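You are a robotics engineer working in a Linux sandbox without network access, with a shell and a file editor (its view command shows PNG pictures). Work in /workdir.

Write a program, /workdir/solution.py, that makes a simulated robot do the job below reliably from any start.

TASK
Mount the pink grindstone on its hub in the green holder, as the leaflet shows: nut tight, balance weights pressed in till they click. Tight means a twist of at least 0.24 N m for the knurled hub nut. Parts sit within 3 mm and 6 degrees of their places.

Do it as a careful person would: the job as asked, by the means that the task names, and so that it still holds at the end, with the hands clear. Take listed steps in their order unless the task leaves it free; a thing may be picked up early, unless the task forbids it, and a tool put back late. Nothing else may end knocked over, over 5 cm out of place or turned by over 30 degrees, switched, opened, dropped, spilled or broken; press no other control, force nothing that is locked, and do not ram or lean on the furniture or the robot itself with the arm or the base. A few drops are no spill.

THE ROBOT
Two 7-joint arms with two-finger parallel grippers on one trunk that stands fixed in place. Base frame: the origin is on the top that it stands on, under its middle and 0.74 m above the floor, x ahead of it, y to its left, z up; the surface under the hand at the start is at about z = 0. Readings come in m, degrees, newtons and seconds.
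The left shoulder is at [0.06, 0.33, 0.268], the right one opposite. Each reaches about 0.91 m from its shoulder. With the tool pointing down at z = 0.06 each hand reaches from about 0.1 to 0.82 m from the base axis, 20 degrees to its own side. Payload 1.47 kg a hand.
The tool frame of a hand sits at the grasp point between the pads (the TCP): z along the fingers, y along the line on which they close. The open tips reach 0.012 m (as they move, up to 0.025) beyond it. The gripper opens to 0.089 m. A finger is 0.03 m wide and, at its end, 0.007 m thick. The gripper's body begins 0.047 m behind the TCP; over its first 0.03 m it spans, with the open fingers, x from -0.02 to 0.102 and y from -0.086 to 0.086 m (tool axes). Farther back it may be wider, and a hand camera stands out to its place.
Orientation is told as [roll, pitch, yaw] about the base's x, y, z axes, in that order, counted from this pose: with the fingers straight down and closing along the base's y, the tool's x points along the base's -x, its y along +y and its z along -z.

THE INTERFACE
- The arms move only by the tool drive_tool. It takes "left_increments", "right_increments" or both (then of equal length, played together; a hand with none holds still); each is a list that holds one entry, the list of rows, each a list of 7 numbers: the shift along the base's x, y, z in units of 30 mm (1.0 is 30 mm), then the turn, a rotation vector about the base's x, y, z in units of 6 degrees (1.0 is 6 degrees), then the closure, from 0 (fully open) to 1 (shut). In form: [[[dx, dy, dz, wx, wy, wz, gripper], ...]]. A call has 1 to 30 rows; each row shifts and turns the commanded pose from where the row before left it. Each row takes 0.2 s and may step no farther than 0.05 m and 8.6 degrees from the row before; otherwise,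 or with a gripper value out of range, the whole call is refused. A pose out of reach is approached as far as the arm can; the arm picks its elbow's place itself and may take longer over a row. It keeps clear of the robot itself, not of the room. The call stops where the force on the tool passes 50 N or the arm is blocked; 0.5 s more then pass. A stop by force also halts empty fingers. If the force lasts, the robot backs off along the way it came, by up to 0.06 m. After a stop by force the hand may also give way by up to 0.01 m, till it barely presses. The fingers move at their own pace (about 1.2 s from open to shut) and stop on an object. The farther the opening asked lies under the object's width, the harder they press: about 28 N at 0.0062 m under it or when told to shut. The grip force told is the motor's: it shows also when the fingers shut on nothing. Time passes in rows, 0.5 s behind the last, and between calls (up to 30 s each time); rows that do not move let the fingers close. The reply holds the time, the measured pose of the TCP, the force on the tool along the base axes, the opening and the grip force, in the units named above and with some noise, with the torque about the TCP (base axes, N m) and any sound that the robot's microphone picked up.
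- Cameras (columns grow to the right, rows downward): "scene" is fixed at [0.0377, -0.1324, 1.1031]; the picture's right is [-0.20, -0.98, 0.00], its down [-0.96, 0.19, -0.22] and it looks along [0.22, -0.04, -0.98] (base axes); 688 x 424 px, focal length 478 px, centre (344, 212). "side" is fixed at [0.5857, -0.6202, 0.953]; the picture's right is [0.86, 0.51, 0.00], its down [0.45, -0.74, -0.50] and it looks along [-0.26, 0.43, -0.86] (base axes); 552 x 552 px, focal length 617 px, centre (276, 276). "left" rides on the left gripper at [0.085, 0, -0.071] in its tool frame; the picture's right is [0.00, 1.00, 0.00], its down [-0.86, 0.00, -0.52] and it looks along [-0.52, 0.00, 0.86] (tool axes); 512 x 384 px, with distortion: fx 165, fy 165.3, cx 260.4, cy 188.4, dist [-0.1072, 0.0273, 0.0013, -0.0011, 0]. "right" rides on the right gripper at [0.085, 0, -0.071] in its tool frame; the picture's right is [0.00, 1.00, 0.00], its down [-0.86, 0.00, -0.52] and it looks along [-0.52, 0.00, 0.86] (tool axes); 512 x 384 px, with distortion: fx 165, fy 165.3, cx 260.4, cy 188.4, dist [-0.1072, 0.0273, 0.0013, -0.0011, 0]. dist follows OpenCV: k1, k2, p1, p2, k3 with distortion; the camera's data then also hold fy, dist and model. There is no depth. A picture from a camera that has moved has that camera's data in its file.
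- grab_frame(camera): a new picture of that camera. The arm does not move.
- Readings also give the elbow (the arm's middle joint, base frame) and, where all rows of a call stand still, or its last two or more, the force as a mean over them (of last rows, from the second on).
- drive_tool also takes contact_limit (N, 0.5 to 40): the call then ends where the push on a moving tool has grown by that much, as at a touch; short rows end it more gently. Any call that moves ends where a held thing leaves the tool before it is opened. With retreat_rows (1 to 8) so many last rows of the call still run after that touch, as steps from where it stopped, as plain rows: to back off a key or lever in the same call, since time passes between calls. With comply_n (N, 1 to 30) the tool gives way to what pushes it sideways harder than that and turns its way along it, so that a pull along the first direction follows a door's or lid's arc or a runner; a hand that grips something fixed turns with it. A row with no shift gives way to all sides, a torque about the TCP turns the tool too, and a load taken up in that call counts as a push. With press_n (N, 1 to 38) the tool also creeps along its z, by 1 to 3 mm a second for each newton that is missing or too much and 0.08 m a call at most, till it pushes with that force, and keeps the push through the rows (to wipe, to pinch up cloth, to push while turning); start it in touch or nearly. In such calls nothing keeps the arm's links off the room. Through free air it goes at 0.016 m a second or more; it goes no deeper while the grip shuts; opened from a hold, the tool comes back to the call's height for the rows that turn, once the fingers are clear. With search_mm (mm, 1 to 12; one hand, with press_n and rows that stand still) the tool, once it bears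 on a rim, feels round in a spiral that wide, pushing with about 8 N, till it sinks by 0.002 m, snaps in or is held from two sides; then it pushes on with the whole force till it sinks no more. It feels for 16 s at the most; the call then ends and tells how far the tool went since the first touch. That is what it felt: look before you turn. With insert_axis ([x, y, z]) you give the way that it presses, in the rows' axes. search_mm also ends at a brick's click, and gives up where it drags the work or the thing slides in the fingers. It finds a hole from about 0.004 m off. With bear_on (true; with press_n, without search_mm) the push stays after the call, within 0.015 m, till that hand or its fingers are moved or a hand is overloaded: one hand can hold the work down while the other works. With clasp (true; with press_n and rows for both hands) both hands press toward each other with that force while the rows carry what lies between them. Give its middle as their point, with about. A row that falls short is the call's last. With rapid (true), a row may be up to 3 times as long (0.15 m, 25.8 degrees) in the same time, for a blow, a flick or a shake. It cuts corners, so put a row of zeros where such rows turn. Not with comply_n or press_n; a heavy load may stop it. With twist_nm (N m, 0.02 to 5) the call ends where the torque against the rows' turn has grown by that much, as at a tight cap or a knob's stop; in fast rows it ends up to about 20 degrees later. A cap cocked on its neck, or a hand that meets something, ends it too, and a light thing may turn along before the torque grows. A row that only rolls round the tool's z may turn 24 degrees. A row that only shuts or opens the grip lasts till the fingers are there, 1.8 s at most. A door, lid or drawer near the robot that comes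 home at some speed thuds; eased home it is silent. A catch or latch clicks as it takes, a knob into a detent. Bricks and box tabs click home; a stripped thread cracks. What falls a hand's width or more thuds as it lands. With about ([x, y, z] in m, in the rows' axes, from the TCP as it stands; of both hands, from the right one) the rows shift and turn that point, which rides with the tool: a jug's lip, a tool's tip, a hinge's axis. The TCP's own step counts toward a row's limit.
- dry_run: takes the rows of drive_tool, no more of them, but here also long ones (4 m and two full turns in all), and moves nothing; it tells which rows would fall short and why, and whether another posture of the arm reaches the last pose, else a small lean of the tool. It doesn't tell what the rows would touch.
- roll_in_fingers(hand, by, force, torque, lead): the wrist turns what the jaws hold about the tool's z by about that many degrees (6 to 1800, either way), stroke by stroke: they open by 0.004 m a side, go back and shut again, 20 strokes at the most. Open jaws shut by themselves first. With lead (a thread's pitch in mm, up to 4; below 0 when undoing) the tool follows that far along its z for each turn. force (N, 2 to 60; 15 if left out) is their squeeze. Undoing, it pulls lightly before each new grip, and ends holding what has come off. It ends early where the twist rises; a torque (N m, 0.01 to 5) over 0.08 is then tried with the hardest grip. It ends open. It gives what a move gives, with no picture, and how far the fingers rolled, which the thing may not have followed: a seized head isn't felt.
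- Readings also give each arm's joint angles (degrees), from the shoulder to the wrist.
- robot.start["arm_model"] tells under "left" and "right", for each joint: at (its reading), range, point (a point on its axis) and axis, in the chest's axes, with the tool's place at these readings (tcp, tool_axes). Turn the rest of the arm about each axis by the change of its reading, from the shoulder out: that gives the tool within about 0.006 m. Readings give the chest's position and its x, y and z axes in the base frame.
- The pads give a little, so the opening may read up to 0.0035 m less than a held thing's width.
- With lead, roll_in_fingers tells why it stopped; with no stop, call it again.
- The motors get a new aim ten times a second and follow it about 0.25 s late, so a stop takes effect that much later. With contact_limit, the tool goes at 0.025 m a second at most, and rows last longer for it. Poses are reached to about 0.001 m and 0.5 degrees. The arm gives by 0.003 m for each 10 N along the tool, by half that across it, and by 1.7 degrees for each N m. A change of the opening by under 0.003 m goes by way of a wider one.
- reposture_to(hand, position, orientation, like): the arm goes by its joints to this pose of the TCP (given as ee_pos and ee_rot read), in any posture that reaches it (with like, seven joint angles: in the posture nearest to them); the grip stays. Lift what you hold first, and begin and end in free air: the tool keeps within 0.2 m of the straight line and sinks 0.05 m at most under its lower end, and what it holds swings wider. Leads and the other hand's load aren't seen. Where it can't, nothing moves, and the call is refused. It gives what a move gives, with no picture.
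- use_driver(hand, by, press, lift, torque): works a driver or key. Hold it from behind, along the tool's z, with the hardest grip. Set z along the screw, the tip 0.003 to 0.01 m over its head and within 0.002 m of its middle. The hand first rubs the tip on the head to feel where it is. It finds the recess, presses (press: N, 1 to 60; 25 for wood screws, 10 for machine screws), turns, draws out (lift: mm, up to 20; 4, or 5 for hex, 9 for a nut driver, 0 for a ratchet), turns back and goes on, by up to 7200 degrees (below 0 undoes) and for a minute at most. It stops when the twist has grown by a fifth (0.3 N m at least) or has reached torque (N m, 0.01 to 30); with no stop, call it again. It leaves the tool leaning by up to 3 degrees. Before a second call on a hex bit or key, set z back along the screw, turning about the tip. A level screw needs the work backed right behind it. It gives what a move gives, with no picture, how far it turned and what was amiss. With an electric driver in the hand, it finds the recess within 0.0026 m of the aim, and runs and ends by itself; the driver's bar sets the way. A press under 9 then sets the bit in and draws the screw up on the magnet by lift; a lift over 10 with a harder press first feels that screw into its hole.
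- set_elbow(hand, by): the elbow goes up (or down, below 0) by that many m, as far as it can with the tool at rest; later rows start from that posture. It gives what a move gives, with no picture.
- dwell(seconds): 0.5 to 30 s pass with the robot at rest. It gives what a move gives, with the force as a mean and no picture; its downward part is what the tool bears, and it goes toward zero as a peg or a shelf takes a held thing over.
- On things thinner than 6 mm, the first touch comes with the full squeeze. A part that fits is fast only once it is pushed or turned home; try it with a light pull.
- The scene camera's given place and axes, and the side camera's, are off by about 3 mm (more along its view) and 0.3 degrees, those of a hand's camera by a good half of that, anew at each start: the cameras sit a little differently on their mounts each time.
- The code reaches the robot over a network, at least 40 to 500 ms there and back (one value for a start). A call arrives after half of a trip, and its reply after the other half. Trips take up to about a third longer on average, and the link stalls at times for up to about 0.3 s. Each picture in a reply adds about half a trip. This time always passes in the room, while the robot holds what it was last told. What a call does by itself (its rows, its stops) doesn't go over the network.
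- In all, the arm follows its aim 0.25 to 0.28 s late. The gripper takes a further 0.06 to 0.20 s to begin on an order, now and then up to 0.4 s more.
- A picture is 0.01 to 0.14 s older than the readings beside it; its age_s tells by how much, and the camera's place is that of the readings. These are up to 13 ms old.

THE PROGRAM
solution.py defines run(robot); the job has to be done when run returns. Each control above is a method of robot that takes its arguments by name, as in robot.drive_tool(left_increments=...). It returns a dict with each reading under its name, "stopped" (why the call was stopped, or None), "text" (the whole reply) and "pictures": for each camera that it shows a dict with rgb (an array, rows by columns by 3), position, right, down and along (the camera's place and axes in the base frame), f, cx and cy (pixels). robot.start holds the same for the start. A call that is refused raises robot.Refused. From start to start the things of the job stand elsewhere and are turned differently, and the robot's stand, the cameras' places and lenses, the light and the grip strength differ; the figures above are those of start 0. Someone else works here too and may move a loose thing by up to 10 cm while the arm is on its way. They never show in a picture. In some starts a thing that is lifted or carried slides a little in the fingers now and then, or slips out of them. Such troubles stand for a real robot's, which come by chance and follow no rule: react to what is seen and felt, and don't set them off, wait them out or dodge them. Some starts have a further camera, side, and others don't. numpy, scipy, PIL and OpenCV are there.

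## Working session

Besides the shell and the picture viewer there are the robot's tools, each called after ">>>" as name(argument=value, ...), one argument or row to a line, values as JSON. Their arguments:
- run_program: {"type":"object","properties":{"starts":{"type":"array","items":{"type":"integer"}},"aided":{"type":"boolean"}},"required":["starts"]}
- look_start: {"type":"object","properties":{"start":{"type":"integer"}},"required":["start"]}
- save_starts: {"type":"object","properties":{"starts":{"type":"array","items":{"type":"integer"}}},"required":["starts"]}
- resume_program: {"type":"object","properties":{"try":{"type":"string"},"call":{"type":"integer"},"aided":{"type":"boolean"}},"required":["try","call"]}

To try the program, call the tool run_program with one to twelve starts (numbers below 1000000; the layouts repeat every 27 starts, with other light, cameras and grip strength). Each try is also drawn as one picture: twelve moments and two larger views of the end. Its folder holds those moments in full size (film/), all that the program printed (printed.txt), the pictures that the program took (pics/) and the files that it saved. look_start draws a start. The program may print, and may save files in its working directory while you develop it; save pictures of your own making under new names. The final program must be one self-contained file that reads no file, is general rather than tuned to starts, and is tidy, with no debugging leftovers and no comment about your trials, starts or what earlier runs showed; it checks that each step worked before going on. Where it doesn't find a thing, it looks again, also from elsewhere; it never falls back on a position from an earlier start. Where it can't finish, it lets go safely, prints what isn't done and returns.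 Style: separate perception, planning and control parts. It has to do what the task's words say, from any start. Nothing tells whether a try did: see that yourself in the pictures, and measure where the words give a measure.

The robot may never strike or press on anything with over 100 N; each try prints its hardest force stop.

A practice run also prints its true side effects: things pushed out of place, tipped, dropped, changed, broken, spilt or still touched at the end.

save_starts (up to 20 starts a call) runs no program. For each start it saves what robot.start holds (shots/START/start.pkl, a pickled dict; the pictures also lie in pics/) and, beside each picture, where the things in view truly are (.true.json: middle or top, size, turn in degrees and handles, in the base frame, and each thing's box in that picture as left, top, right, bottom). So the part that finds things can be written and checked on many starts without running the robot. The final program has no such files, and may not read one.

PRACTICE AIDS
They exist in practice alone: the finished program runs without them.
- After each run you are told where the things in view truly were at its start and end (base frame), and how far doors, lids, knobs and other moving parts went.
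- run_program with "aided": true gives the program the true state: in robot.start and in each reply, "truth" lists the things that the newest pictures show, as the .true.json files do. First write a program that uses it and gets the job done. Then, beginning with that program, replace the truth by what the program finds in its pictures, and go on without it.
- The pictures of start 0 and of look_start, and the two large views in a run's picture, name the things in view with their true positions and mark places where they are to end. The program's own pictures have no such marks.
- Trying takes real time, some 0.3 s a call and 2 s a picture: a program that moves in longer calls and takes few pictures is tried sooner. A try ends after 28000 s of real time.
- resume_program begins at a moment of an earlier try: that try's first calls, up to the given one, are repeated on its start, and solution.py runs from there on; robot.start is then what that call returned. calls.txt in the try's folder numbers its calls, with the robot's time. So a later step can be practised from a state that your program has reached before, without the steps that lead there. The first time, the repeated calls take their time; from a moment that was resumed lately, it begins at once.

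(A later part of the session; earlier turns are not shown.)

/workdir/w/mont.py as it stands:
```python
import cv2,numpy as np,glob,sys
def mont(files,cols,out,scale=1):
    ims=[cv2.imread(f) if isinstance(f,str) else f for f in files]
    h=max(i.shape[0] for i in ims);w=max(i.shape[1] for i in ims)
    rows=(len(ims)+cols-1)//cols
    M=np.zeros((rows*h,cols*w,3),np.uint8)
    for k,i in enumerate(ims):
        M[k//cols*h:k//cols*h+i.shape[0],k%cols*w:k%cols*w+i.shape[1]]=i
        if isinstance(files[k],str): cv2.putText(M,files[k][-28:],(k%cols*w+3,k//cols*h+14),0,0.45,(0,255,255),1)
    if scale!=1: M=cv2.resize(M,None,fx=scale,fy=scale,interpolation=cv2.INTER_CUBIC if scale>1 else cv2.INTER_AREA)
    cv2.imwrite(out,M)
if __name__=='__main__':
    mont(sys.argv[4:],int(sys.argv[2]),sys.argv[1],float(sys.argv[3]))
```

>>> run_program(
  starts=[54,55,56,58,59,60,61,62,63,66],
  aided=true,
)

```text
start 54: the program ran to its end; ended at 1018 s after 585 calls; force stops 0; side effects: none; picture: runs/023_start54/film.png
truly, at the start (base frame, m): wheel hub middle [0.425, -0.079, 0.035], turned 134.0 degrees; blue card blotter middle [0.428, 0.16, 0.021], turned -83.0 degrees; pink grindstone middle [0.395, -0.31, 0.038], turned -81.0 degrees; blue card blotter middle [0.441, 0.065, 0.021], turned -83.0 degrees; outer flange middle [0.225, -0.016, 0.006], turned 105.0 degrees; knurled hub nut middle [0.301, -0.582, 0.01], turned 59.0 degrees; brass balance weight middle [0.17, -0.195, 0.012], turned 155.0 degrees; brass balance weight middle [0.141, -0.408, 0.012], turned 80.0 degrees; brass balance weight middle [0.392, -0.19, 0.012], turned -22.0 degrees; leaflet middle [0.64, -0.178, 0.133], turned -87.0 degrees; blotter board middle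 [0.434, 0.112, 0.013], turned -83.0 degrees; weight block middle [0.255, -0.41, 0.007], turned -90.0 degrees; wheel rest middle [0.395, -0.31, 0.019], turned -81.0 degrees
truly, at the end (base frame, m): wheel hub middle [0.33, -0.175, 0.066], turned 178.0 degrees; blue card blotter middle [0.33, -0.175, 0.073], turned -85.0 degrees; pink grindstone middle [0.33, -0.175, 0.065], turned -58.0 degrees; blue card blotter middle [0.33, -0.175, 0.056], turned -115.0 degrees; outer flange middle [0.33, -0.175, 0.08], turned 133.0 degrees; knurled hub nut middle [0.33, -0.175, 0.095], turned 114.0 degrees; brass balance weight middle [0.346, -0.16, 0.091], turned 90.0 degrees; brass balance weight middle [0.335, -0.196, 0.091], turned 46.0 degrees; brass balance weight middle [0.309, -0.168, 0.091], turned -161.0 degrees; blotter board middle [0.434, 0.112, 0.013], turned -83.0 degrees
DROP hub 0.068 0
Setback: the hub slipped out of the left hand.
DROP flange 0.027 0
Setback: the flange slipped out of the left hand.
DROP nut 0.060 0
Setback: the nut slipped out of the right hand.

start 55: the program ran to its end; ended at 164 s after 91 calls; force stops 0; side effects: none; picture: runs/023_start55/film.png
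truly, at the start (base frame, m): wheel hub middle [0.203, 0.4, 0.035], turned -172.0 degrees; blue card blotter middle [0.176, 0.211, 0.021], turned -112.0 degrees; pink grindstone middle [0.233, -0.278, 0.038], turned -113.0 degrees; blue card blotter middle [0.14, 0.122, 0.021], turned -112.0 degrees; outer flange middle [0.304, 0.023, 0.006], turned 25.0 degrees; knurled hub nut middle [0.337, -0.124, 0.01], turned 72.0 degrees; brass balance weight middle [0.139, -0.068, 0.012], turned -166.0 degrees; brass balance weight middle [0.217, 0.049, 0.012], turned 154.0 degrees; brass balance weight middle [0.405, -0.086, 0.012], turned 151.0 degrees; leaflet middle [0.539, -0.077, 0.133], turned -86.0 degrees; wheel rest middle [0.233, -0.278, 0.019], turned -113.0 degrees; blotter board middle [0.158, 0.167, 0.013], turned -112.0 degrees; weight block middle [0.155, -0.31, 0.007], turned -90.0 degrees; black crate middle [0.57, -0.485, 0.052], turned -87.0 degrees
truly, at the end (base frame, m): wheel hub middle [0.238, 0.452, 0.02], turned -116.0 degrees; blue card blotter middle [0.176, 0.211, 0.021], turned -112.0 degrees; pink grindstone middle [0.233, -0.278, 0.038], turned -113.0 degrees; blue card blotter middle [0.14, 0.122, 0.021], turned -112.0 degrees; outer flange middle [0.304, 0.023, 0.006], turned 25.0 degrees; knurled hub nut middle [0.337, -0.124, 0.01], turned 72.0 degrees; brass balance weight middle [0.139, -0.068, 0.012], turned -166.0 degrees; brass balance weight middle [0.217, 0.049, 0.012], turned 154.0 degrees; brass balance weight middle [0.405, -0.086, 0.012], turned 151.0 degrees; wheel rest middle [0.233, -0.278, 0.019], turned -113.0 degrees; blotter board middle [0.158, 0.167, 0.013], turned -112.0 degrees; weight block middle [0.155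, -0.31, 0.007], turned -90.0 degrees
Setback: the hub slipped out of the left hand.
Stopped: no loose hub is to be seen in a pose from which it can be mounted. Not done: hub into the holder, first blotter on, stone on, second blotter on, outer flange on, nut on the stud, nut tight, first weight in, second weight in, third weight in.

start 56: the program ran to its end; ended at 1033 s after 519 calls; force stops 0; side effects: none; picture: runs/023_start56/film.png
truly, at the start (base frame, m): wheel hub middle [0.421, -0.044, 0.035], turned -145.0 degrees; blue card blotter middle [0.293, 0.267, 0.021], turned -61.0 degrees; pink grindstone middle [0.362, -0.323, 0.038], turned -106.0 degrees; blue card blotter middle [0.339, 0.183, 0.021], turned -61.0 degrees; outer flange middle [0.188, 0.202, 0.006], turned 58.0 degrees; knurled hub nut middle [0.304, 0.074, 0.01], turned 124.0 degrees; brass balance weight middle [0.219, -0.182, 0.012], turned 92.0 degrees; brass balance weight middle [0.31, -0.182, 0.012], turned -170.0 degrees; brass balance weight middle [0.239, -0.095, 0.012], turned 129.0 degrees; wheel rest middle [0.362, -0.323, 0.019], turned -106.0 degrees; leaflet middle [0.634, -0.065, 0.133], turned -84.0 degrees; weight block middle [0.255, -0.31, 0.007], turned -90.0 degrees; blotter board middle [0.316, 0.225, 0.013], turned -61.0 degrees
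truly, at the end (base frame, m): wheel hub middle [0.33, -0.075, 0.066], turned -92.0 degrees; blue card blotter middle [0.33, -0.075, 0.073], turned -98.0 degrees; pink grindstone middle [0.33, -0.075, 0.065], turned -101.0 degrees; blue card blotter middle [0.33, -0.075, 0.056], turned -93.0 degrees; outer flange middle [0.33, -0.075, 0.08], turned 28.0 degrees; knurled hub nut middle [0.33, -0.075, 0.095], turned 103.0 degrees; brass balance weight middle [0.342, -0.057, 0.091], turned 121.0 degrees; brass balance weight middle [0.34, -0.094, 0.091], turned -127.0 degrees; brass balance weight middle [0.308, -0.075, 0.091], turned 111.0 degrees; blotter board middle [0.316, 0.225, 0.013], turned -61.0 degrees; weight block middle [0.255, -0.31, 0.007], turned -90.0 degrees; wheel rest middle [0.362, -0.323, 0.019], turned -106.0 degrees
DROP hub 0.038 0
Setback: the hub slipped out of the left hand.
DROP blotter 0.047 0
Setback: the blotter slipped out of the right hand.
DROP flange 0.030 0
Setback: the flange slipped out of the right hand.
Setback: the nut slipped out of the left hand.

start 58: the program ran to its end; ended at 874 s after 489 calls; force stops 0; side effects: none; picture: runs/023_start58/film.png
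truly, at the start (base frame, m): wheel hub middle [0.247, 0.367, 0.035], turned 60.0 degrees; blue card blotter middle [0.408, 0.318, 0.021], turned -87.0 degrees; pink grindstone middle [0.335, -0.221, 0.038], turned -74.0 degrees; blue card blotter middle [0.413, 0.222, 0.021], turned -87.0 degrees; outer flange middle [0.183, 0.08, 0.006], turned 33.0 degrees; knurled hub nut middle [0.315, 0.043, 0.01], turned -157.0 degrees; brass balance weight middle [0.2, -0.411, 0.012], turned 138.0 degrees; brass balance weight middle [0.405, -0.37, 0.012], turned 67.0 degrees; brass balance weight middle [0.105, -0.225, 0.012], turned -14.0 degrees; leaflet middle [0.631, -0.075, 0.133], turned -98.0 degrees; wheel rest middle [0.335, -0.221, 0.019], turned -74.0 degrees; weight block middle [0.255, -0.31, 0.007], turned -90.0 degrees; blotter board middle [0.41, 0.27, 0.013], turned -87.0 degrees
truly, at the end (base frame, m): wheel hub middle [0.33, -0.075, 0.066], turned 88.0 degrees; blue card blotter middle [0.33, -0.075, 0.073], turned -138.0 degrees; pink grindstone middle [0.33, -0.075, 0.065], turned -77.0 degrees; blue card blotter middle [0.33, -0.075, 0.056], turned -164.0 degrees; outer flange middle [0.33, -0.075, 0.08], turned 13.0 degrees; knurled hub nut middle [0.33, -0.075, 0.095], turned 178.0 degrees; brass balance weight middle [0.346, -0.06, 0.091], turned -149.0 degrees; brass balance weight middle [0.309, -0.069, 0.091], turned 18.0 degrees; brass balance weight middle [0.335, -0.096, 0.091], turned -151.0 degrees; weight block middle [0.255, -0.31, 0.007], turned -90.0 degrees; wheel rest middle [0.336, -0.221, 0.019], turned -74.0 degrees; blotter board middle [0.41, 0.27, 0.013], turned -87.0 degrees
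DROP hub 0.022 50
Setback: the hub slipped out of the left hand.
DROP flange 0.017 0
Setback: the flange slipped out of the right hand.
DROP weight 0.053 0
Setback: the weight slipped out of the right hand.
Setback: the weight first had to be moved to where there is more room.

start 59: the program ran to its end; ended at 983 s after 478 calls; force stops 0; side effects: none; picture: runs/023_start59/film.png
truly, at the start (base frame, m): wheel hub middle [0.256, -0.047, 0.035], turned -19.0 degrees; blue card blotter middle [0.171, 0.128, 0.021], turned -73.0 degrees; pink grindstone middle [0.563, -0.324, 0.038], turned -17.0 degrees; blue card blotter middle [0.198, 0.036, 0.021], turned -73.0 degrees; outer flange middle [0.122, -0.032, 0.006], turned -5.0 degrees; knurled hub nut middle [0.19, -0.123, 0.01], turned 6.0 degrees; brass balance weight middle [0.494, -0.129, 0.012], turned -71.0 degrees; brass balance weight middle [0.343, -0.047, 0.012], turned -32.0 degrees; brass balance weight middle [0.412, -0.073, 0.012], turned 11.0 degrees; leaflet middle [0.587, 0.044, 0.133], turned -47.0 degrees; weight block middle [0.47, -0.393, 0.007], turned -45.0 degrees; wheel rest middle [0.563, -0.324, 0.019], turned -17.0 degrees; blotter board middle [0.185, 0.082, 0.013], turned -73.0 degrees
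truly, at the end (base frame, m): wheel hub middle [0.357, -0.173, 0.066], turned -47.0 degrees; blue card blotter middle [0.357, -0.173, 0.056], turned -107.0 degrees; pink grindstone middle [0.357, -0.173, 0.065], turned -29.0 degrees; blue card blotter middle [0.356, -0.173, 0.073], turned -90.0 degrees; outer flange middle [0.357, -0.174, 0.08], turned 40.0 degrees; knurled hub nut middle [0.357, -0.173, 0.095], turned 24.0 degrees; brass balance weight middle [0.364, -0.153, 0.091], turned -47.0 degrees; brass balance weight middle [0.371, -0.191, 0.091], turned -177.0 degrees; brass balance weight middle [0.335, -0.178, 0.091], turned 144.0 degrees; blotter board middle [0.185, 0.082, 0.013], turned -73.0 degrees; weight block middle [0.47, -0.393, 0.007], turned -45.0 degrees
Setback: the hub is no longer where it was seen.
DROP flange 0.019 0
Setback: the flange slipped out of the left hand.
DROP nut 0.066 0
Setback: the nut slipped out of the left hand.
DROP weight 0.041 0
Setback: the weight slipped out of the left hand.

start 60: the program ran to its end; ended at 948 s after 448 calls; force stops 0; side effects: none; picture: runs/023_start60/film.png
truly, at the start (base frame, m): wheel hub middle [0.443, -0.076, 0.035], turned 82.0 degrees; blue card blotter middle [0.289, 0.267, 0.021], turned -123.0 degrees; pink grindstone middle [0.406, -0.228, 0.038], turned -92.0 degrees; blue card blotter middle [0.237, 0.187, 0.021], turned -123.0 degrees; outer flange middle [0.381, 0.051, 0.006], turned 39.0 degrees; knurled hub nut middle [0.221, -0.203, 0.01], turned 10.0 degrees; brass balance weight middle [0.153, -0.167, 0.012], turned 49.0 degrees; brass balance weight middle [0.304, -0.345, 0.012], turned -87.0 degrees; brass balance weight middle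 [0.191, -0.088, 0.012], turned 72.0 degrees; leaflet middle [0.64, -0.025, 0.133], turned -92.0 degrees; wheel rest middle [0.406, -0.228, 0.019], turned -92.0 degrees; weight block middle [0.255, -0.31, 0.007], turned -90.0 degrees; blotter board middle [0.263, 0.227, 0.013], turned -123.0 degrees
truly, at the end (base frame, m): wheel hub middle [0.33, -0.075, 0.066], turned 88.0 degrees; blue card blotter middle [0.33, -0.075, 0.056], turned -109.0 degrees; pink grindstone middle [0.33, -0.075, 0.065], turned -83.0 degrees; blue card blotter middle [0.33, -0.075, 0.073], turned -124.0 degrees; outer flange middle [0.33, -0.075, 0.08], turned 51.0 degrees; knurled hub nut middle [0.33, -0.075, 0.095], turned -7.0 degrees; brass balance weight middle [0.31, -0.083, 0.091], turned 143.0 degrees; brass balance weight middle [0.347, -0.089, 0.091], turned -129.0 degrees; brass balance weight middle [0.334, -0.053, 0.091], turned 45.0 degrees; blotter board middle [0.263, 0.227, 0.013], turned -123.0 degrees; weight block middle [0.255, -0.311, 0.007], turned -90.0 degrees; wheel rest middle [0.406, -0.228, 0.019], turned -92.0 degrees
DROP flange 0.054 0
Setback: the flange slipped out of the left hand.
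DROP nut 0.048 50
Setback: the nut slipped out of the left hand.
DROP weight 0.027 0
Setback: the weight slipped out of the left hand.

start 61: the program ran to its end; ended at 964 s after 501 calls; force stops 0; side effects: none; picture: runs/023_start61/film.png
truly, at the start (base frame, m): wheel hub middle [0.441, 0.088, 0.035], turned 70.0 degrees; blue card blotter middle [0.477, 0.292, 0.021], turned -125.0 degrees; pink grindstone middle [0.399, -0.308, 0.038], turned -86.0 degrees; blue card blotter middle [0.422, 0.213, 0.021], turned -125.0 degrees; outer flange middle [0.183, 0.081, 0.006], turned 56.0 degrees; knurled hub nut middle [0.461, -0.075, 0.01], turned -66.0 degrees; brass balance weight middle [0.416, -0.028, 0.012], turned 163.0 degrees; brass balance weight middle [0.346, -0.205, 0.012], turned 1.0 degrees; brass balance weight middle [0.425, -0.139, 0.012], turned -45.0 degrees; blotter board middle [0.45, 0.252, 0.013], turned -125.0 degrees; wheel rest middle [0.399, -0.308, 0.019], turned -86.0 degrees; leaflet middle [0.647, -0.057, 0.133], turned -90.0 degrees; weight block middle [0.255, -0.31, 0.007], turned -90.0 degrees
truly, at the end (base frame, m): wheel hub middle [0.33, -0.075, 0.066], turned -2.0 degrees; blue card blotter middle [0.33, -0.075, 0.073], turned -172.0 degrees; pink grindstone middle [0.33, -0.075, 0.065], turned -82.0 degrees; blue card blotter middle [0.33, -0.075, 0.056], turned 158.0 degrees; outer flange middle [0.33, -0.075, 0.08], turned 40.0 degrees; knurled hub nut middle [0.33, -0.075, 0.095], turned -56.0 degrees; brass balance weight middle [0.337, -0.054, 0.091], turned -158.0 degrees; brass balance weight middle [0.308, -0.078, 0.091], turned 43.0 degrees; brass balance weight middle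 [0.344, -0.091, 0.091], turned -66.0 degrees; wheel rest middle [0.399, -0.307, 0.019], turned -86.0 degrees; weight block middle [0.255, -0.31, 0.007], turned -90.0 degrees; blotter board middle [0.45, 0.252, 0.013], turned -125.0 degrees
DROP hub 0.063 0
Setback: the hub slipped out of the left hand.
Setback: the nut is no longer where it was seen.
DROP nut 0.028 0
Setback: the nut slipped out of the left hand.
DROP weight 0.054 0
Setback: the weight slipped out of the left hand.
Setback: the weight first had to be moved to where there is more room.

start 62: the program ran to its end; ended at 426 s after 141 calls; force stops 0; side effects: none; picture: runs/023_start62/film.png
truly, at the start (base frame, m): wheel hub middle [0.359, 0.399, 0.035], turned 25.0 degrees; blue card blotter middle [0.262, 0.235, 0.021], turned -108.0 degrees; pink grindstone middle [0.323, -0.284, 0.038], turned -88.0 degrees; blue card blotter middle [0.233, 0.144, 0.021], turned -108.0 degrees; outer flange middle [0.169, 0.038, 0.006], turned 19.0 degrees; knurled hub nut middle [0.182, -0.184, 0.01], turned -146.0 degrees; brass balance weight middle [0.178, -0.117, 0.012], turned 119.0 degrees; brass balance weight middle [0.339, -0.174, 0.012], turned 121.0 degrees; brass balance weight middle [0.43, -0.298, 0.012], turned 166.0 degrees; wheel rest middle [0.323, -0.284, 0.019], turned -88.0 degrees; blotter board middle [0.248, 0.19, 0.013], turned -108.0 degrees; weight block middle [0.255, -0.31, 0.007], turned -90.0 degrees; leaflet middle [0.644, -0.066, 0.133], turned -98.0 degrees
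truly, at the end (base frame, m): wheel hub middle [0.249, 0.406, 0.02], turned 128.0 degrees; blue card blotter middle [0.262, 0.235, 0.021], turned -108.0 degrees; pink grindstone middle [0.323, -0.284, 0.038], turned -88.0 degrees; blue card blotter middle [0.233, 0.144, 0.021], turned -108.0 degrees; outer flange middle [0.169, 0.038, 0.006], turned 19.0 degrees; knurled hub nut middle [0.182, -0.184, 0.01], turned -146.0 degrees; brass balance weight middle [0.178, -0.117, 0.012], turned 119.0 degrees; brass balance weight middle [0.339, -0.174, 0.012], turned 121.0 degrees; brass balance weight middle [0.43, -0.298, 0.012], turned 166.0 degrees; blotter board middle [0.248, 0.19, 0.013], turned -108.0 degrees; wheel rest middle [0.323, -0.284, 0.019], turned -88.0 degrees; weight block middle [0.255, -0.31, 0.007], turned -90.0 degrees
DROP hub 0.037 35
Setback: the hub slipped out of the left hand.
Setback: no hand can take up the hub at [0.248 0.406 0.021].
Setback: no hand can take up the hub at [0.248 0.405 0.021].
Setback: no hand can take up the hub at [0.249 0.405 0.021].
Setback: no hand can take up the hub at [0.249 0.405 0.021].
Setback: no hand can take up the hub at [0.248 0.406 0.021].
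Setback: no hand can take up the hub at [0.249 0.406 0.021].
Setback: no hand can take up the hub at [0.249 0.406 0.021].
Setback: no hand can take up the hub at [0.248 0.406 0.021].
Stopped: 9 attempts have failed. Not done: hub into the holder, first blotter on, stone on, second blotter on, outer flange on, nut on the stud, nut tight, first weight in, second weight in, third weight in.

start 63: the program ran to its end; ended at 922 s after 504 calls; force stops 0; side effects: none; picture: runs/023_start63/film.png
truly, at the start (base frame, m): wheel hub middle [0.294, -0.062, 0.035], turned -104.0 degrees; blue card blotter middle [0.144, 0.092, 0.021], turned -31.0 degrees; pink grindstone middle [0.525, -0.268, 0.038], turned -62.0 degrees; blue card blotter middle [0.226, 0.042, 0.021], turned -31.0 degrees; outer flange middle [0.207, -0.186, 0.006], turned -121.0 degrees; knurled hub nut middle [0.594, -0.334, 0.01], turned -158.0 degrees; brass balance weight middle [0.285, -0.323, 0.012], turned -103.0 degrees; brass balance weight middle [0.274, -0.23, 0.012], turned -8.0 degrees; brass balance weight middle [0.437, -0.128, 0.012], turned 101.0 degrees; leaflet middle [0.534, 0.056, 0.133], turned -49.0 degrees; wheel rest middle [0.525, -0.268, 0.019], turned -62.0 degrees; weight block middle [0.47, -0.393, 0.007], turned -45.0 degrees; blotter board middle [0.185, 0.067, 0.013], turned -31.0 degrees
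truly, at the end (base frame, m): wheel hub middle [0.357, -0.173, 0.066], turned -137.0 degrees; blue card blotter middle [0.357, -0.173, 0.073], turned -70.0 degrees; pink grindstone middle [0.357, -0.173, 0.065], turned -88.0 degrees; blue card blotter middle [0.357, -0.173, 0.056], turned -63.0 degrees; outer flange middle [0.357, -0.173, 0.08], turned -103.0 degrees; knurled hub nut middle [0.357, -0.173, 0.095], turned -176.0 degrees; brass balance weight middle [0.372, -0.157, 0.091], turned -166.0 degrees; brass balance weight middle [0.364, -0.194, 0.091], turned -69.0 degrees; brass balance weight middle [0.336, -0.168, 0.091], turned -107.0 degrees; blotter board middle [0.185, 0.067, 0.013], turned -31.0 degrees; weight block middle [0.47, -0.393, 0.007], turned -45.0 degrees
DROP blotter 0.057 0
Setback: the blotter slipped out of the right hand.
DROP flange 0.042 0
Setback: the flange slipped out of the left hand.
Setback: the weight is no longer where it was seen.
DROP weight 0.067 0
Setback: the weight slipped out of the left hand.
Setback: the weight first had to be moved to where there is more room.

start 66: the program ran to its end; ended at 1086 s after 574 calls; force stops 0; side effects: none; picture: runs/023_start66/film.png
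truly, at the start (base frame, m): wheel hub middle [0.067, -0.199, 0.035], turned 93.0 degrees; blue card blotter middle [0.183, 0.001, 0.021], turned -29.0 degrees; pink grindstone middle [0.487, -0.297, 0.038], turned -61.0 degrees; blue card blotter middle [0.267, -0.046, 0.021], turned -29.0 degrees; outer flange middle [0.118, -0.091, 0.006], turned -81.0 degrees; knurled hub nut middle [0.288, -0.336, 0.01], turned -94.0 degrees; brass balance weight middle [0.452, -0.068, 0.012], turned -43.0 degrees; brass balance weight middle [0.483, -0.103, 0.012], turned -165.0 degrees; brass balance weight middle [0.435, -0.519, 0.012], turned 161.0 degrees; leaflet middle [0.518, 0.079, 0.133], turned -41.0 degrees; wheel rest middle [0.487, -0.297, 0.019], turned -61.0 degrees; weight block middle [0.47, -0.392, 0.007], turned -45.0 degrees; blotter board middle [0.225, -0.022, 0.013], turned -29.0 degrees
truly, at the end (base frame, m): wheel hub middle [0.357, -0.173, 0.066], turned 133.0 degrees; blue card blotter middle [0.357, -0.173, 0.073], turned -2.0 degrees; pink grindstone middle [0.357, -0.174, 0.065], turned -69.0 degrees; blue card blotter middle [0.357, -0.174, 0.056], turned -15.0 degrees; outer flange middle [0.357, -0.173, 0.08], turned -17.0 degrees; knurled hub nut middle [0.357, -0.173, 0.095], turned 43.0 degrees; brass balance weight middle [0.35, -0.194, 0.091], turned 178.0 degrees; brass balance weight middle [0.378, -0.168, 0.091], turned -153.0 degrees; brass balance weight middle [0.342, -0.157, 0.091], turned -82.0 degrees; weight block middle [0.47, -0.392, 0.007], turned -45.0 degrees; wheel rest middle [0.487, -0.297, 0.019], turned -61.0 degrees
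DROP hub 0.068 0
Setback: the hub slipped out of the right hand.
DROP flange 0.021 0
Setback: the flange slipped out of the left hand.
DROP nut 0.031 -35
Setback: the nut slipped out of the left hand.
Setback: the nut slid over the thread.
Setback: no hand can take up the nut at [ 0.13  -0.117  0.009].
Setback: the nut slid over the thread.
Setback: the nut first had to be moved to where there is more room.
Setback: the nut first had to be moved to where there is more room.
```

```bash
cd /workdir; cat w/lg.sh; grep -n "grasp" runs/023_start55/log.txt | head; W=190 w/lg.sh 023_start55 '>> grasp' 'Stopped' | head -90; cat w/off.py
```

```text
#!/bin/bash
# lg.sh run from to : compact log
grep -v -E '^   view|dwell|repos|cpu' runs/$1/log.txt | sed -n "/$2/,/$3/p" | sed -E 's/drive //; s/contact_limit=/c/; s/stopped in row/row/; s/ +/ /g; s/, /,/g; s/ax \[0\. 0\.\]//; s/np.float64//g; s/\(right hand\)|\(left hand\)//' | cut -c1-${W:-150}
60:>> grasp [hub [202.6 399.9   0. ] ax [0. 0.]; left [233. 417. 180.] yaw -150 pitch -15 c1.4; hub [12.7  0.  55.7] ax [-14.8   0. ]]
62:   view 16 left persist/mount_hub/fetch/take_up/grasp
66:   view 17 left persist/mount_hub/fetch/take_up/grasp
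73:<< grasp True
>> grasp [hub [202.6 399.9 0. ] ; left [233. 417. 180.] yaw -150 pitch -15 c1.4; hub [12.7 0. 55.7] ax [-14.8 0. ]]
 FIT confirm hub [203.5 400. 0. ]  s0.52 ERR [ 0.5 0. -0.5] tilt 0 yaw -172.0
 77.7 l [218.9 406.2 109.6] [0.1,-15.1,-150.1] F [-0.7,0.0,-0.3] Mz -0.04 w 0.0394 0.1 
 FIT confirm hub [203.4 399.9 0. ]  s0.53 ERR [ 0.4 -0.1 -0.5] tilt 0 yaw -172.0
 82.6 l c5 [204.4 403.1 57.3] [0.1,-15.0,-150.1] F [-1.0,-0.1,0.1] Mz -0.01 w 0.0394 0.0 
 83.8 l c5 [204.7 401.1 57.1] [-0.3,-15.0,-149.7] F [-0.4,0.7,-0.4] Mz -0.03 w 0.0394 0.1 
 85.3 l [205. 401.2 57.2] [-0.3,-15.0,-149.7] F [0.5,0.0,-0.1] Mz -0.01 w 0.0248 21.9 
 86.9 l [204. 401.6 65. ] [-0.3,-15.0,-149.7] F [-0.3,0.0,-4.7] Mz 0.02 w 0.0248 21.9 
 89.2 l [232.7 417.6 180.2] [-0.3,-15.0,-149.7] F [0.2,-0.8,-4.3] Mz -0.05 w 0.0248 22.1 
<< grasp True
 > heard: thud
## Setback: the hub slipped out of the left hand.
>> release [left]
 97.0 l [311.4 17.2 196.3] [-0.4,-14.7,160.3] F [0.4,0.2,0.3] Mz 0.01 w 0.0388 0.0 
 98.7 l [312.1 18. 210.3] [-0.4,-14.7,160.4] F [0.0,-0.2,-0.6] Mz 0.02 w 0.0388 0.0 
 99.9 l [312.8 16.8 216.3] [-0.3,-14.6,160.3] F [0.6,-0.6,-0.3] Mz -0.01 w 0.0388 0.1 
<< release hub [297.3 10.3 138.8] ax [ 0.4 -0.1]
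>> search_near [[0.2975 0.0102 0.1733]]
 FIT fit_fallen blotter [139.8 121.8 19.8] ax [-1. 1.] s0.87 ERR [-0.2 -0.2 -0.2] tilt 0 yaw -112.0
 FIT fit_fallen hub [450.8 -74.1 36.1] ax [-51.5 -0.1] s0.34 ERR [ 181.8 -526.1 1. ] tilt 117 yaw -116.0
 FIT fit_fallen hub [448.1 -29. 36.1] ax [-51.5 -0.9] s0.22 ERR [ 179.1 -481.5 1. ] tilt 117 yaw -116.0
 FIT fit_fallen hub [321.1 -79.4 36.1] ax [-14.7 -49.4] s0.21 ERR [ 74.3 -561.1 1. ] tilt 117 yaw -116.0
 FIT fit_fallen hub [472.5 37.3 36.1] ax [-44.5 25.9] s0.33 ERR [ 207.7 -399.1 1. ] tilt 117 yaw -116.0
 FIT fit_fallen nut [472.3 133.1 14.5] ax [-50.3 27.4] s0.22 ERR [127.4 261.4 4.5] tilt 0 yaw 72.0
 FIT fit_fallen nut [441.9 35.3 14.5] ax [-57.2 2.8] s0.20 ERR [ 95.9 159.8 4.5] tilt 0 yaw 72.0
 FIT fit_fallen nut [451.5 -78.4 14.5] ax [-31.4 -47.9] s0.04 ERR [109.6 38.1 4.5] tilt 0 yaw 72.0
 FIT fit_fallen weight [ 412.2 -102.9 6. ] ax [-22.2 52.8] s0.45 ERR [ 2.7 -6.3 -6. ] tilt 0 yaw 151.0
 FIT fit_fallen weight [142. -66. 6.] ax [-43.4 -37.4] s0.49 ERR [-5.7 -5.5 -6. ] tilt 0 yaw -166.0
 FIT fit_fallen weight [205.3 41.4 6. ] ax [43.4 37.4] s0.38 ERR [-3. -0.1 -6. ] tilt 0 yaw 154.0
>> note [[blotter [139.9 121.7 20. ] ; flange [303.4 22.8 0. ] ax [0. 0.]; nut [ 337.5 -124.4 0. ] ax [0. 0.]; weight [404.6 -85.8 0. ] ax [0. 0.]; weight [138.7 -68.7 0. ] ax [0. 0.]; weigh
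>> search_bench []
 FIT fit_fallen stone [ 232.7 -278. 29.5] ax [ 0.2 -0.4] s0.68 ERR [-0.3 -0.1 -0.5] tilt 0 yaw -113.0
 FIT fit_fallen blotter [139.8 122. 20.1] ax [0.7 0.8] s0.89 ERR [-0.2 0. 0.1] tilt 0 yaw -112.0
 FIT fit_fallen blotter [175.8 210.8 19.8] ax [-0.1 0.5] s0.89 ERR [-0.2 -0.2 -0.2] tilt 0 yaw -112.0
 FIT fit_fallen hub [262.3 509.3 9.5] ax [ 0. -32.9] s0.00 ERR [24.3 37.5 17.7] tilt 117 yaw -116.0
 FIT fit_fallen hub [-110. 225.3 9.5] ax [-32.9 0.3] s0.29 ERR [-367.8 -226.5 17.7] tilt 117 yaw -116.0
 FIT fit_fallen hub [ 538.3 -391.2 9.5] ax [32.8 -1.9] s0.26 ERR [ 320.1 -844.4 17.7] tilt 117 yaw -116.0
 FIT fit_fallen hub [ 539. -410.5 9.5] ax [32.9 -0.4] s0.23 ERR [ 320.8 -862.7 17.7] tilt 117 yaw -116.0
 FIT fit_fallen nut [283.9 510. 14.5] ax [-38.8 -42.2] s0.40 ERR [-59.2 627.4 4.5] tilt 0 yaw 72.0
 FIT fit_fallen nut [222.9 448.6 14.5] ax [49.5 28.9] s0.35 ERR [-106.3 577.1 4.5] tilt 0 yaw 72.0
 FIT fit_fallen nut [ 543. -318.1 14.5] ax [-35. 45.4] s0.28 ERR [ 200.5 -187. 4.5] tilt 0 yaw 72.0
 FIT fit_fallen weight [ 166.5 -349. 6. ] ax [ 0.1 -57.3] s0.36 ERR [ 27.5 -292.5 -6. ] tilt 0 yaw -166.0
>> note [[stone [ 232.8 -278. 30. ] ; blotter [175.9 210.8 20. ] ax [0. 0.]; blotter [139.9 121.9 20. ] ax [0. 0.]; flange [303.6 23. 0. ] ax [0. 0.]; nut [ 337.6 -123.8 0. ] ax [0. 0.]; wei
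## Stopped: no loose hub is to be seen in a pose from which it can be mounted. Not done: hub into the holder,first blotter on,stone on,second blotter on,outer flange on,nut on the stud,nut t
import glob,pickle,json,sys,time
exec(''.join(open(f).read() for f in sorted(glob.glob('/workdir/src/p[0-9]*.py'))))
from mont import mont
np.set_printoptions(precision=3,suppress=True,linewidth=200)
LAY=pickle.load(open('/workdir/w/layouts.pkl','rb'))
KIND={'wheel hub':'hub','blue card blotter':'blotter','pink grindstone':'stone','outer flange':'flange','knurled hub nut':'nut','brass balance weight':'weight'}
def rpy(e): return Rotation.from_euler('xyz',e,degrees=True).as_matrix()@TOOL_DOWN
def mkview(c,p,S,ch,bc=None):
    links=np.vstack([MAST]+[ch[h].column for h in HANDS]+[ch[h].links(np.array(S[h+'_joint angles']))[0] for h in HANDS])
    v=View(c,p,links,[(np.array(S[h+'_ee_pos']),rpy(S[h+'_ee_rot']),hand_boxes(S[h+'_gripper_width'],S[h+'_gripper_width'])) for h in HANDS],bc); v.rgb=p['rgb']; return v
def startviews(s):
    S=pickle.load(open(f'/workdir/shots/{s}/start.pkl','rb')); ch={h:Chain(S,h) for h in HANDS}
    return S,[mkview(c,p,S,ch) for c,p in S['pictures'].items()]
def truepart(t):
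    k=KIND[t['name']];c=np.array(t['centre'])
    if t['tilt']>45:
        ax=heading(float(t['yaw'])-90);return Part(k,c-ax*SHAPES[k].height/2,ax)
    return Part(k,np.array([c[0],c[1],t['foot_top_z'][0]]))
def truebench(s):
    l=LAY[s];lf=[t for t in l['T'] if t['name']=='leaflet'][0]
    b=Bench(Place(np.array([*l['H'],0]),l['yaw']),Place(np.array([*lf['centre'][:2],0])-heading(lf['yaw']+90.)*0.0965,lf['yaw']+90),[np.zeros(3),np.array([.06,.33,0]),np.array([.06,-.33,0])])
    b.fixtures['crate']=Place(b.holder.to_base([0.338,-0.41,0]),l['yaw']+3)
    for t in l['T']:
        if t['name'] in KIND: b.parts.append(truepart(t))
        n=t['name'].split()[-1]
        if n in('block','board'): b.fixtures[n]=Place(np.array([*t['centre'][:2],0]),t['yaw'])
        if n=='rest': b.stands.append(spheres(np.array([*t['centre'][:2],0.025])+0.026*heading(YAWS),0.01))
    return b
def yp(R): return round(float(wrap(azimuth(R[:,1])-90))),round(float(np.degrees(np.arctan2(R[2,0],-R[2,2]))))
def loadviews(d,err=True):
    V=[]
    try: E=pickle.load(open(d+'/calib.pkl','rb'))
    except FileNotFoundError: E=None
    for f in sorted(glob.glob(d+'/v[0-9]*.pkl')):
        r=pickle.load(open(f,'rb'));p=r['picture'];p['rgb']=cv2.imdecode(np.frombuffer(p['png'],np.uint8),1)
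        v=View(r['camera'],p,r['links'],r['hands'],r['colour']);v.rgb=p['rgb'];v.truth=r['truth'];v.tag=r['tag'];v.id=int(f[-7:-4]);v.rec=r
        if err and E and v.camera in E['errors']: v.remount(E['errors'][v.camera])
        V.append(v)
    return V,E
import os
RUNS=[d for d in sorted(glob.glob('/workdir/runs/01[23]_*')) if os.path.exists(d+'/calib.pkl')]
def trueparts(V):
    P=[]
    for v in V:
        for t in v.truth or []:
            if t['name'] in KIND and all(level_gap(p.middle,np.array(t['centre']))>0.005 or p.kind!=KIND[t['name']] for p in P): P.append(truepart(t))
    return P
def crop(v,c,half=0.04,size=200,parts=(),pts=None):
    px=v.project(c[None])[0];r=half/v.pixel_size(c);k=size/(2*r)
    M=np.array([[k,0,size/2-k*px[0]],[0,k,size/2-k*px[1]]])
    im=cv2.warpAffine(np.clip(v.rgb[...,::-1]*(130/v.bench_colour.mean()),0,255).astype(np.uint8),M,(size,size),flags=cv2.INTER_CUBIC)
    L=[outline(v,p)[0]@p.frame.T+p.foot for p in parts]+([] if pts is None else [pts])
    for P,col in zip(L,((0,255,0),(0,0,255),(255,255,0))*5):
        for q in v.project(P)@M[:,:2].T+M[:,2]:
            if 0<=q[0]<size-1 and 0<=q[1]<size-1: im[int(q[1]+.5),int(q[0]+.5)]=col
    return im
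def label(im,t):
    for i,l in enumerate(t.split('\n')): cv2.putText(im,l,(2,11+12*i),0,0.38,(0,255,255),1)
    return im
```

View /workdir/runs/023_start55/film.png

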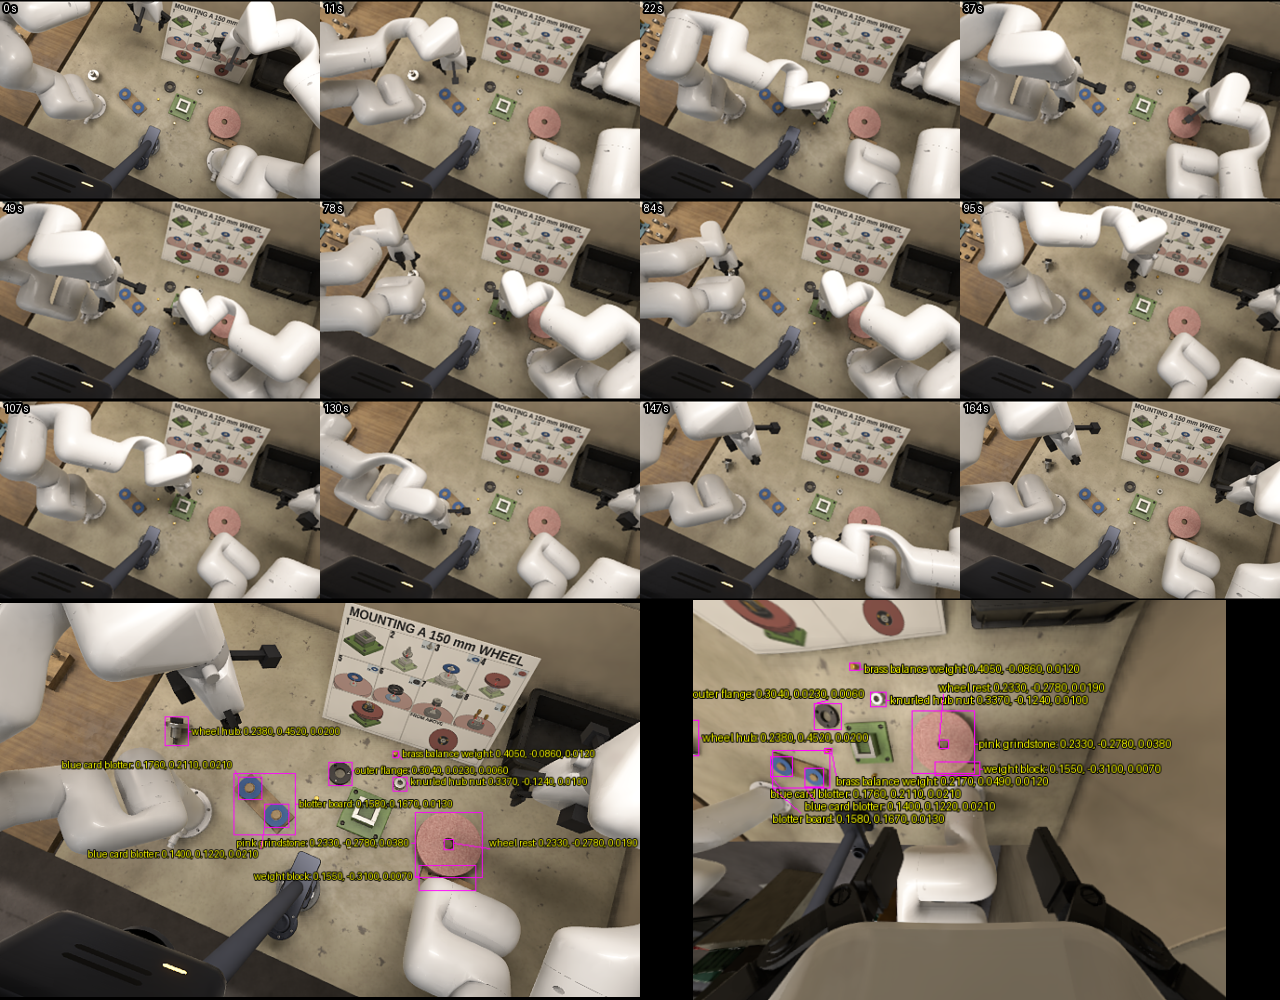

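```bash
cd /workdir; cat src/p7_scout.py src/p4_find.py
```

```text
# ======================================================================================
# The job
# ======================================================================================

SURVEY_SIDES = {"left": (0.38, 0.2), "right": (-0.33, -0.17)}


def find_bench(rig):
    """The holder and the leaflet, with the views that showed them."""
    cameras = list(rig.robot.start["pictures"])
    views = [rig.view(camera, picture) for camera, picture in rig.robot.start["pictures"].items()]
    for _ in range(4):
        holder = find_holder(views)
        leaflet = holder and find_leaflet(views, holder)
        if leaflet:
            holder.yaw = leaflet.yaw + wrap(holder.yaw - leaflet.yaw, 90)
            feet = [chain.shoulder - [plugs, 0, 0] for chain in rig.chains.values() for plugs in (0.0, 0.05)]
            return Bench(holder, leaflet, [np.zeros(3)] + feet), views
        for hand in HANDS:
            homeward = unit((rig.chains[hand].shoulder - rig.position(hand)) * [1, 1, 0])
            rig.shift(hand, 0.05 * homeward + 0.02 * UP, contact_limit=8)
        views += rig.look(*cameras)
    raise Trouble("no picture shows the holder and the leaflet")


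class Scout:
    """Takes the cameras to where they show what is needed, and keeps the knowledge of the bench fresh."""

    def __init__(self, pilot):
        self.pilot, self.rig, self.planner, self.bench = pilot, pilot.rig, pilot.planner, pilot.planner.bench
        self.doubted = set()

    def look(self, *cameras):
        views = self.rig.look(*cameras)
        for view in views:
            view.screens = list(self.bench.parts)
        return views

    def look_from(self, eyes, hands=HANDS, pitches=(5, 20), yaws=YAWS):
        """A view from one of the given places, if a hand gets to any."""
        stance = self.pilot.reach_any([stance for hand in hands for stance in self.planner.outlooks(
            hand, eyes, pitches, self.rig.opening(hand), yaws)])
        return self.look(stance.hand) if stance else []

    def look_over(self, hand, depth, side):
        """A view from high over a place in the holder's axes, or from nearer to the holder."""
        places = [[depth * (2 * share - 1), side * share, 0.27] for share in (1.0, 0.85, 0.7, 0.5)]
        return self.look_from(self.bench.holder.to_base(places), [hand])

    def survey(self, views):
        """Calibrates the hands' cameras on the holder and finds everything on the bench."""
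        bench = self.bench
        for hand, sides in SURVEY_SIDES.items():
            for side in sides:
                views += self.look_over(hand, -0.04, side)
            views += self.circle_holder(hand)
        bench.holder, self.rig.mount_errors = calibrate(views, bench.holder)
        for view in views:
            view.remount(self.rig.mount_errors.get(view.camera, np.zeros(6)))
        bench.leaflet = find_leaflet(views, bench.holder) or bench.leaflet
        bench.fixtures = find_fixtures(bench, views)
        bench.note(find_loose_parts(bench, views, *bench.bounds()))
        if any(len(bench.loose(kind)) < count for kind, count in COUNTS.items()):
            self.search_bench()
        bench.surveyed = True

    def circle_holder(self, hand):
        """Close views of the holder from four sides, in turn along the fingers and from straight above."""
        rotations, views = tool_rotation(0.0, YAWS), []
        wrists = np.copysign(1, self.rig.joints()[hand][6]) * np.array([135, 45, -45, -135])
        for wrist, aside in zip(wrists, (0.06, 0.0, 0.06, 0.0)):
            stances = self.planner.stances(
                hand, self.bench.holder.origin + 0.105 * UP - aside * rotations[:, :, 0], rotations, np.zeros(3),
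                hand_boxes(FULL_OPENING, FULL_OPENING), self.planner.obstacles(), least=0.012)
            if self.pilot.reach_any([replace(stance, cost=abs(stance.joints[6] - wrist)) for stance in stances]):
                views += self.look(hand)
        return views

    def search_bench(self):
        views = [view for hand, sides in SURVEY_SIDES.items() for side in (1.1 * sides[0], 0.6 * sides[1])
                 for depth in (-0.14, 0.08) for view in self.look_over(hand, depth, side)]
        self.bench.note(find_loose_parts(self.bench, views, *self.bench.bounds()))

    def search_near(self, point):
        """Looks afresh, from three sides, at the bench around a point."""
        point, inward, views = point * [1, 1, 0], self.bench.holder.origin - point * [1, 1, 0], []
        for offset in 0.085 * heading(self.bench.holder.yaw + np.array([70.0, 180.0, 290.0])):
            views += self.look_from([point + offset + share * inward + 0.24 * UP for share in (0.0, 0.25, 0.5)])
        self.bench.note(find_loose_parts(self.bench, views, point - 0.18, point + 0.18))

    def lose(self, part):
        """Forgets a part that is not where it was thought to be, and looks for it."""
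        if part in self.bench.parts:
            self.bench.parts.remove(part)
        self.search_near(part.middle)

    def loose(self, kind):
        """The loose parts of a kind; at least one."""
        if not self.bench.loose(kind):
            self.search_bench()
        if not self.bench.loose(kind):
            raise Trouble(f"no loose {kind} is to be seen in a pose from which it can be mounted")
        return self.bench.loose(kind)

    @staticmethod
    def confirm(part, views):
        """Makes a part's place more exact; false if the views show that it is not there."""
        if not best_views(views, part.middle):
            return True
        seen, support = fit_resting(views, [part], 0.004)
        if support < 0.75 * LEAST_SUPPORT[part.kind]:
            return False
        part.foot, part.axis = seen.foot, seen.axis
        return True

    def expect(self, part, views):
        """Makes sure that a part and its neighbours are where they are thought to be, or else looks for them."""
        if not self.confirm(part, views):
            self.lose(part)
            raise Setback(f"the {part.kind} is no longer where it was seen")
        strays = [stray for stray in self.strayed(views, part.middle) if stray.kind not in self.doubted]
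        if strays:
            self.doubted.add(strays[0].kind)
            self.search_near(strays[0].middle)
            raise Setback(f"a {strays[0].kind} nearby did not show where it was seen")

    def strayed(self, views, point):
        """The loose parts near a point that the views should show plainly, but do not."""
        def plain(part):
            points = part_spheres(part)[::5, :3]
            return any(in_sight(view, points, part.kind).all() for view in best_views(views, part.middle))

        return [part for part in self.bench.loose() if level_gap(part.middle, point) < 0.2 and plain(part)
                and fit_resting(views, [part], 0.004)[1] < 0.6 * LEAST_SUPPORT[part.kind]]

    def circle_stack(self, count):
        """Close views of the stack from several sides, with the nearer hand."""
        hand = min(HANDS, key=lambda hand: np.linalg.norm(self.rig.position(hand) - self.bench.holder.origin))
        views, first = [], azimuth(self.rig.rotation(hand)[:, 0])
        for bearing in first + np.arange(count) * 120.0:
            eyes = [self.bench.holder.origin + 0.05 * heading(bearing + swerve) + 0.225 * UP for swerve in (0, 35, -35)]
            views += self.look_from(eyes, [hand], (0,), bearing + np.array([180.0, 150.0, 210.0]))
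        if len(views) < 2:
            views += self.look(hand)
        return views


LEVEL = np.eye(3)[:2]
LEAST_SUPPORT = {"stone": 0.45, "blotter": 0.5, "flange": 0.42, "hub": 0.33, "nut": 0.4, "weight": 0.45}
SURE_SUPPORT = {"stone": 0.6, "blotter": 0.76, "flange": 0.65, "hub": 0.55, "nut": 0.62, "weight": 0.8}


def best_views(views, point):
    """The hand cameras' views that show a point best."""
    shown = [view for view in views
             if view.camera in HANDS and view.sees(point[None])[0] and unit(view.origin - point)[2] > 0.45]
    return sorted(shown, key=lambda view: view.pixel_size(point) / unit(view.origin - point)[2])[:3]


def leaning(part, step, most):
    """The part as it is, and turned about its middle in all directions by whole steps."""
    vectors = sorted(lattice(*[spaced(-most, most, step)] * 2) @ LEVEL, key=np.linalg.norm)
    rotations = turn([vector for vector in vectors if np.linalg.norm(vector) < most + 1])
    return [part.moved(rotation, part.middle - rotation @ part.middle) for rotation in rotations]


def resting_poses(kind, point, lean, step=15.0):
    """A part that rests with a lean and its middle over a point, in directions that lie a step apart."""
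    shape = SHAPES[kind]
    axes = turn(lean * heading(np.arange(0.0, 360.0, step if lean % 180 else 360.0))) @ UP
    return [Part(kind, point + shape.rest_height(lean) * UP - shape.height / 2 * axis * [1, 1, 0], axis)
            for axis in axes]


def fit_resting(views, poses, reach):
    """The pose, near the given ones and on their level, that the pictures show; and how clearly."""
    views = best_views(views, poses[0].middle)
    return fit_part(views, poses, LEVEL, reach, [UP]) if views else (poses[0], 0.0)


def fit_fallen(views, kind, point):
    """The pose of a part that has toppled near a point, or else lies there aslant on something; and how clearly."""
    shape, views = SHAPES[kind], best_views(views, point)
    if shape.toppled:
        poses = [pose for lean in shape.toppled for pose in resting_poses(kind, point, lean)]
        return fit_resting(views, poses, 0.007 + 0.15 * shape.height)
    poses = [pose for height in (0.003, 0.011, 0.019, 0.027)
             for pose in leaning(Part(kind, point * [1, 1, 0] + height * UP), 13, 39) if -0.004 < pose.ground]
    return fit_part(views, poses, np.eye(3), 0.01, LEVEL) if len(views) > 1 else (poses[0], 0.0)


def find_parts(chart, kind, height, allowed):
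    """The parts of a kind that rest at a height, each after a measure of how sure that is."""
    score = np.max([chart.match(name, lift=height) for name in (kind, "lying " + kind) if name in PATTERNS], axis=0)
    found, least = [], LEAST_SUPPORT[kind]
    for point, value in chart.peaks(np.where(allowed, score, -1), 0.2, COUNTS[kind] + 3):
        part, support = fit_resting(chart.views, [Part(kind, point + height * UP)], 0.009)
        if support < SURE_SUPPORT[kind]:
            fallen, more = fit_fallen(chart.views, kind, point + height * UP)
            part, support = (fallen, more - 0.05) if more - 0.05 > support else (part, support)
        if support > least:
            found.append((support + 0.3 * value, part))
    return found


def find_fixtures(bench, views):
    chart = Chart(views, *bench.bounds(), 0.003)
    allowed, any_yaw = bench.covers(chart.points, 0.06), np.arange(0.0, 180.0, 6.0)
    yaws = {"crate": bench.holder.yaw + np.array([0, 90]), "block": any_yaw, "board": any_yaw}
    found = {name: chart.best_place(name, yaws[name], allowed) for name in yaws}
    return {name: place for name, (place, score) in found.items() if score > 0.3}


def find_loose_parts(bench, views, low, high):
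    """The parts that the views show within a rectangle, as many as are still to be mounted."""
    chart = Chart(views, low, high, 0.002)
    allowed, parts = bench.open_at(chart.points), []
    for kind in COUNTS:
        wanted = len(parts) + bench.unmounted(kind)
        found = [entry for height, level in bench.levels(kind, chart.points) if wanted > len(parts)
                 for entry in find_parts(chart, kind, height, allowed & level)]
        for _, part in sorted(found, key=lambda entry: -entry[0]):
            apart = all(level_gap(part.middle, known.middle) > 0.011 for known in parts)
            if len(parts) < wanted and apart and bench.open_at(part.middle):
                parts.append(part)
                allowed &= level_gap(chart.points, part.middle) > min(part.shape.radius + 0.004, 0.045)
    return parts


def fit_held(views, part, closing):
    """A part between fingers that close along the given line, after it may have slid down in them."""
    slides = [UP, 0.15 * closing]
    _, unmoved = fit_part(views, [part], 0.2 * np.array(slides), 0.004)
    slid, support = fit_part(views, [part.moved(np.eye(3), -0.006 * UP)], slides, 0.007)
    return (slid, support) if support > unmoved + 0.05 else (part, unmoved)


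def fit_stacked(views, kind, origin, heights):
    """The pose of a part on or near the holder's axis: upright at one of the heights, or caught at a slant."""
    fits = [fit_part(views, [Part(kind, origin + height * UP) for height in heights], np.eye(3), 0.008, LEVEL)]
    if fits[0][1] < SURE_SUPPORT[kind]:
        caught = {"hub": COLLAR_TOP, "nut": STUD_TOP}.get(kind, SPIGOT_TOP) - 0.003
        slanted = [pose for height in (caught, caught - 0.008)
                   for pose in leaning(Part(kind, origin + height * UP), 10, 40 if kind == "blotter" else 30)]
        fits.append(fit_part(views, slanted, np.eye(3), 0.008, LEVEL))
    return max(fits, key=lambda fit: fit[1])


def find_holes(views, flange):
    """The middles of the flange's three holes, and how clearly they show."""
    angles, around = np.arange(0.0, 120.0, 0.5), heading(np.arange(0.0, 360.0, 20.0))
    middles = flange.foot + flange.shape.height * UP + HOLE_CIRCLE * heading(angles[:, None] + [0, 120, 240])
    points = middles[:, :, None] + np.vstack([0.003 * around, 0.0038 * around])
    directions = np.broadcast_to(np.cross(UP, np.tile(around, (2, 1))), points.shape).reshape(-1, 3)
    points, total, count = points.reshape(-1, 3), 0.0, 1.0
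    for view in views:
        seen = in_sight(view, points, "flange").reshape(len(angles), -1)
        total += (seen * edge_support(view, *edge_pixels(view, points, directions)).reshape(seen.shape)).sum(axis=1)
        count += seen.sum(axis=1)
    support = ndimage.gaussian_filter1d(total / count, 3, mode="wrap")
    return middles[support.argmax()], support.max() - np.median(support)
```

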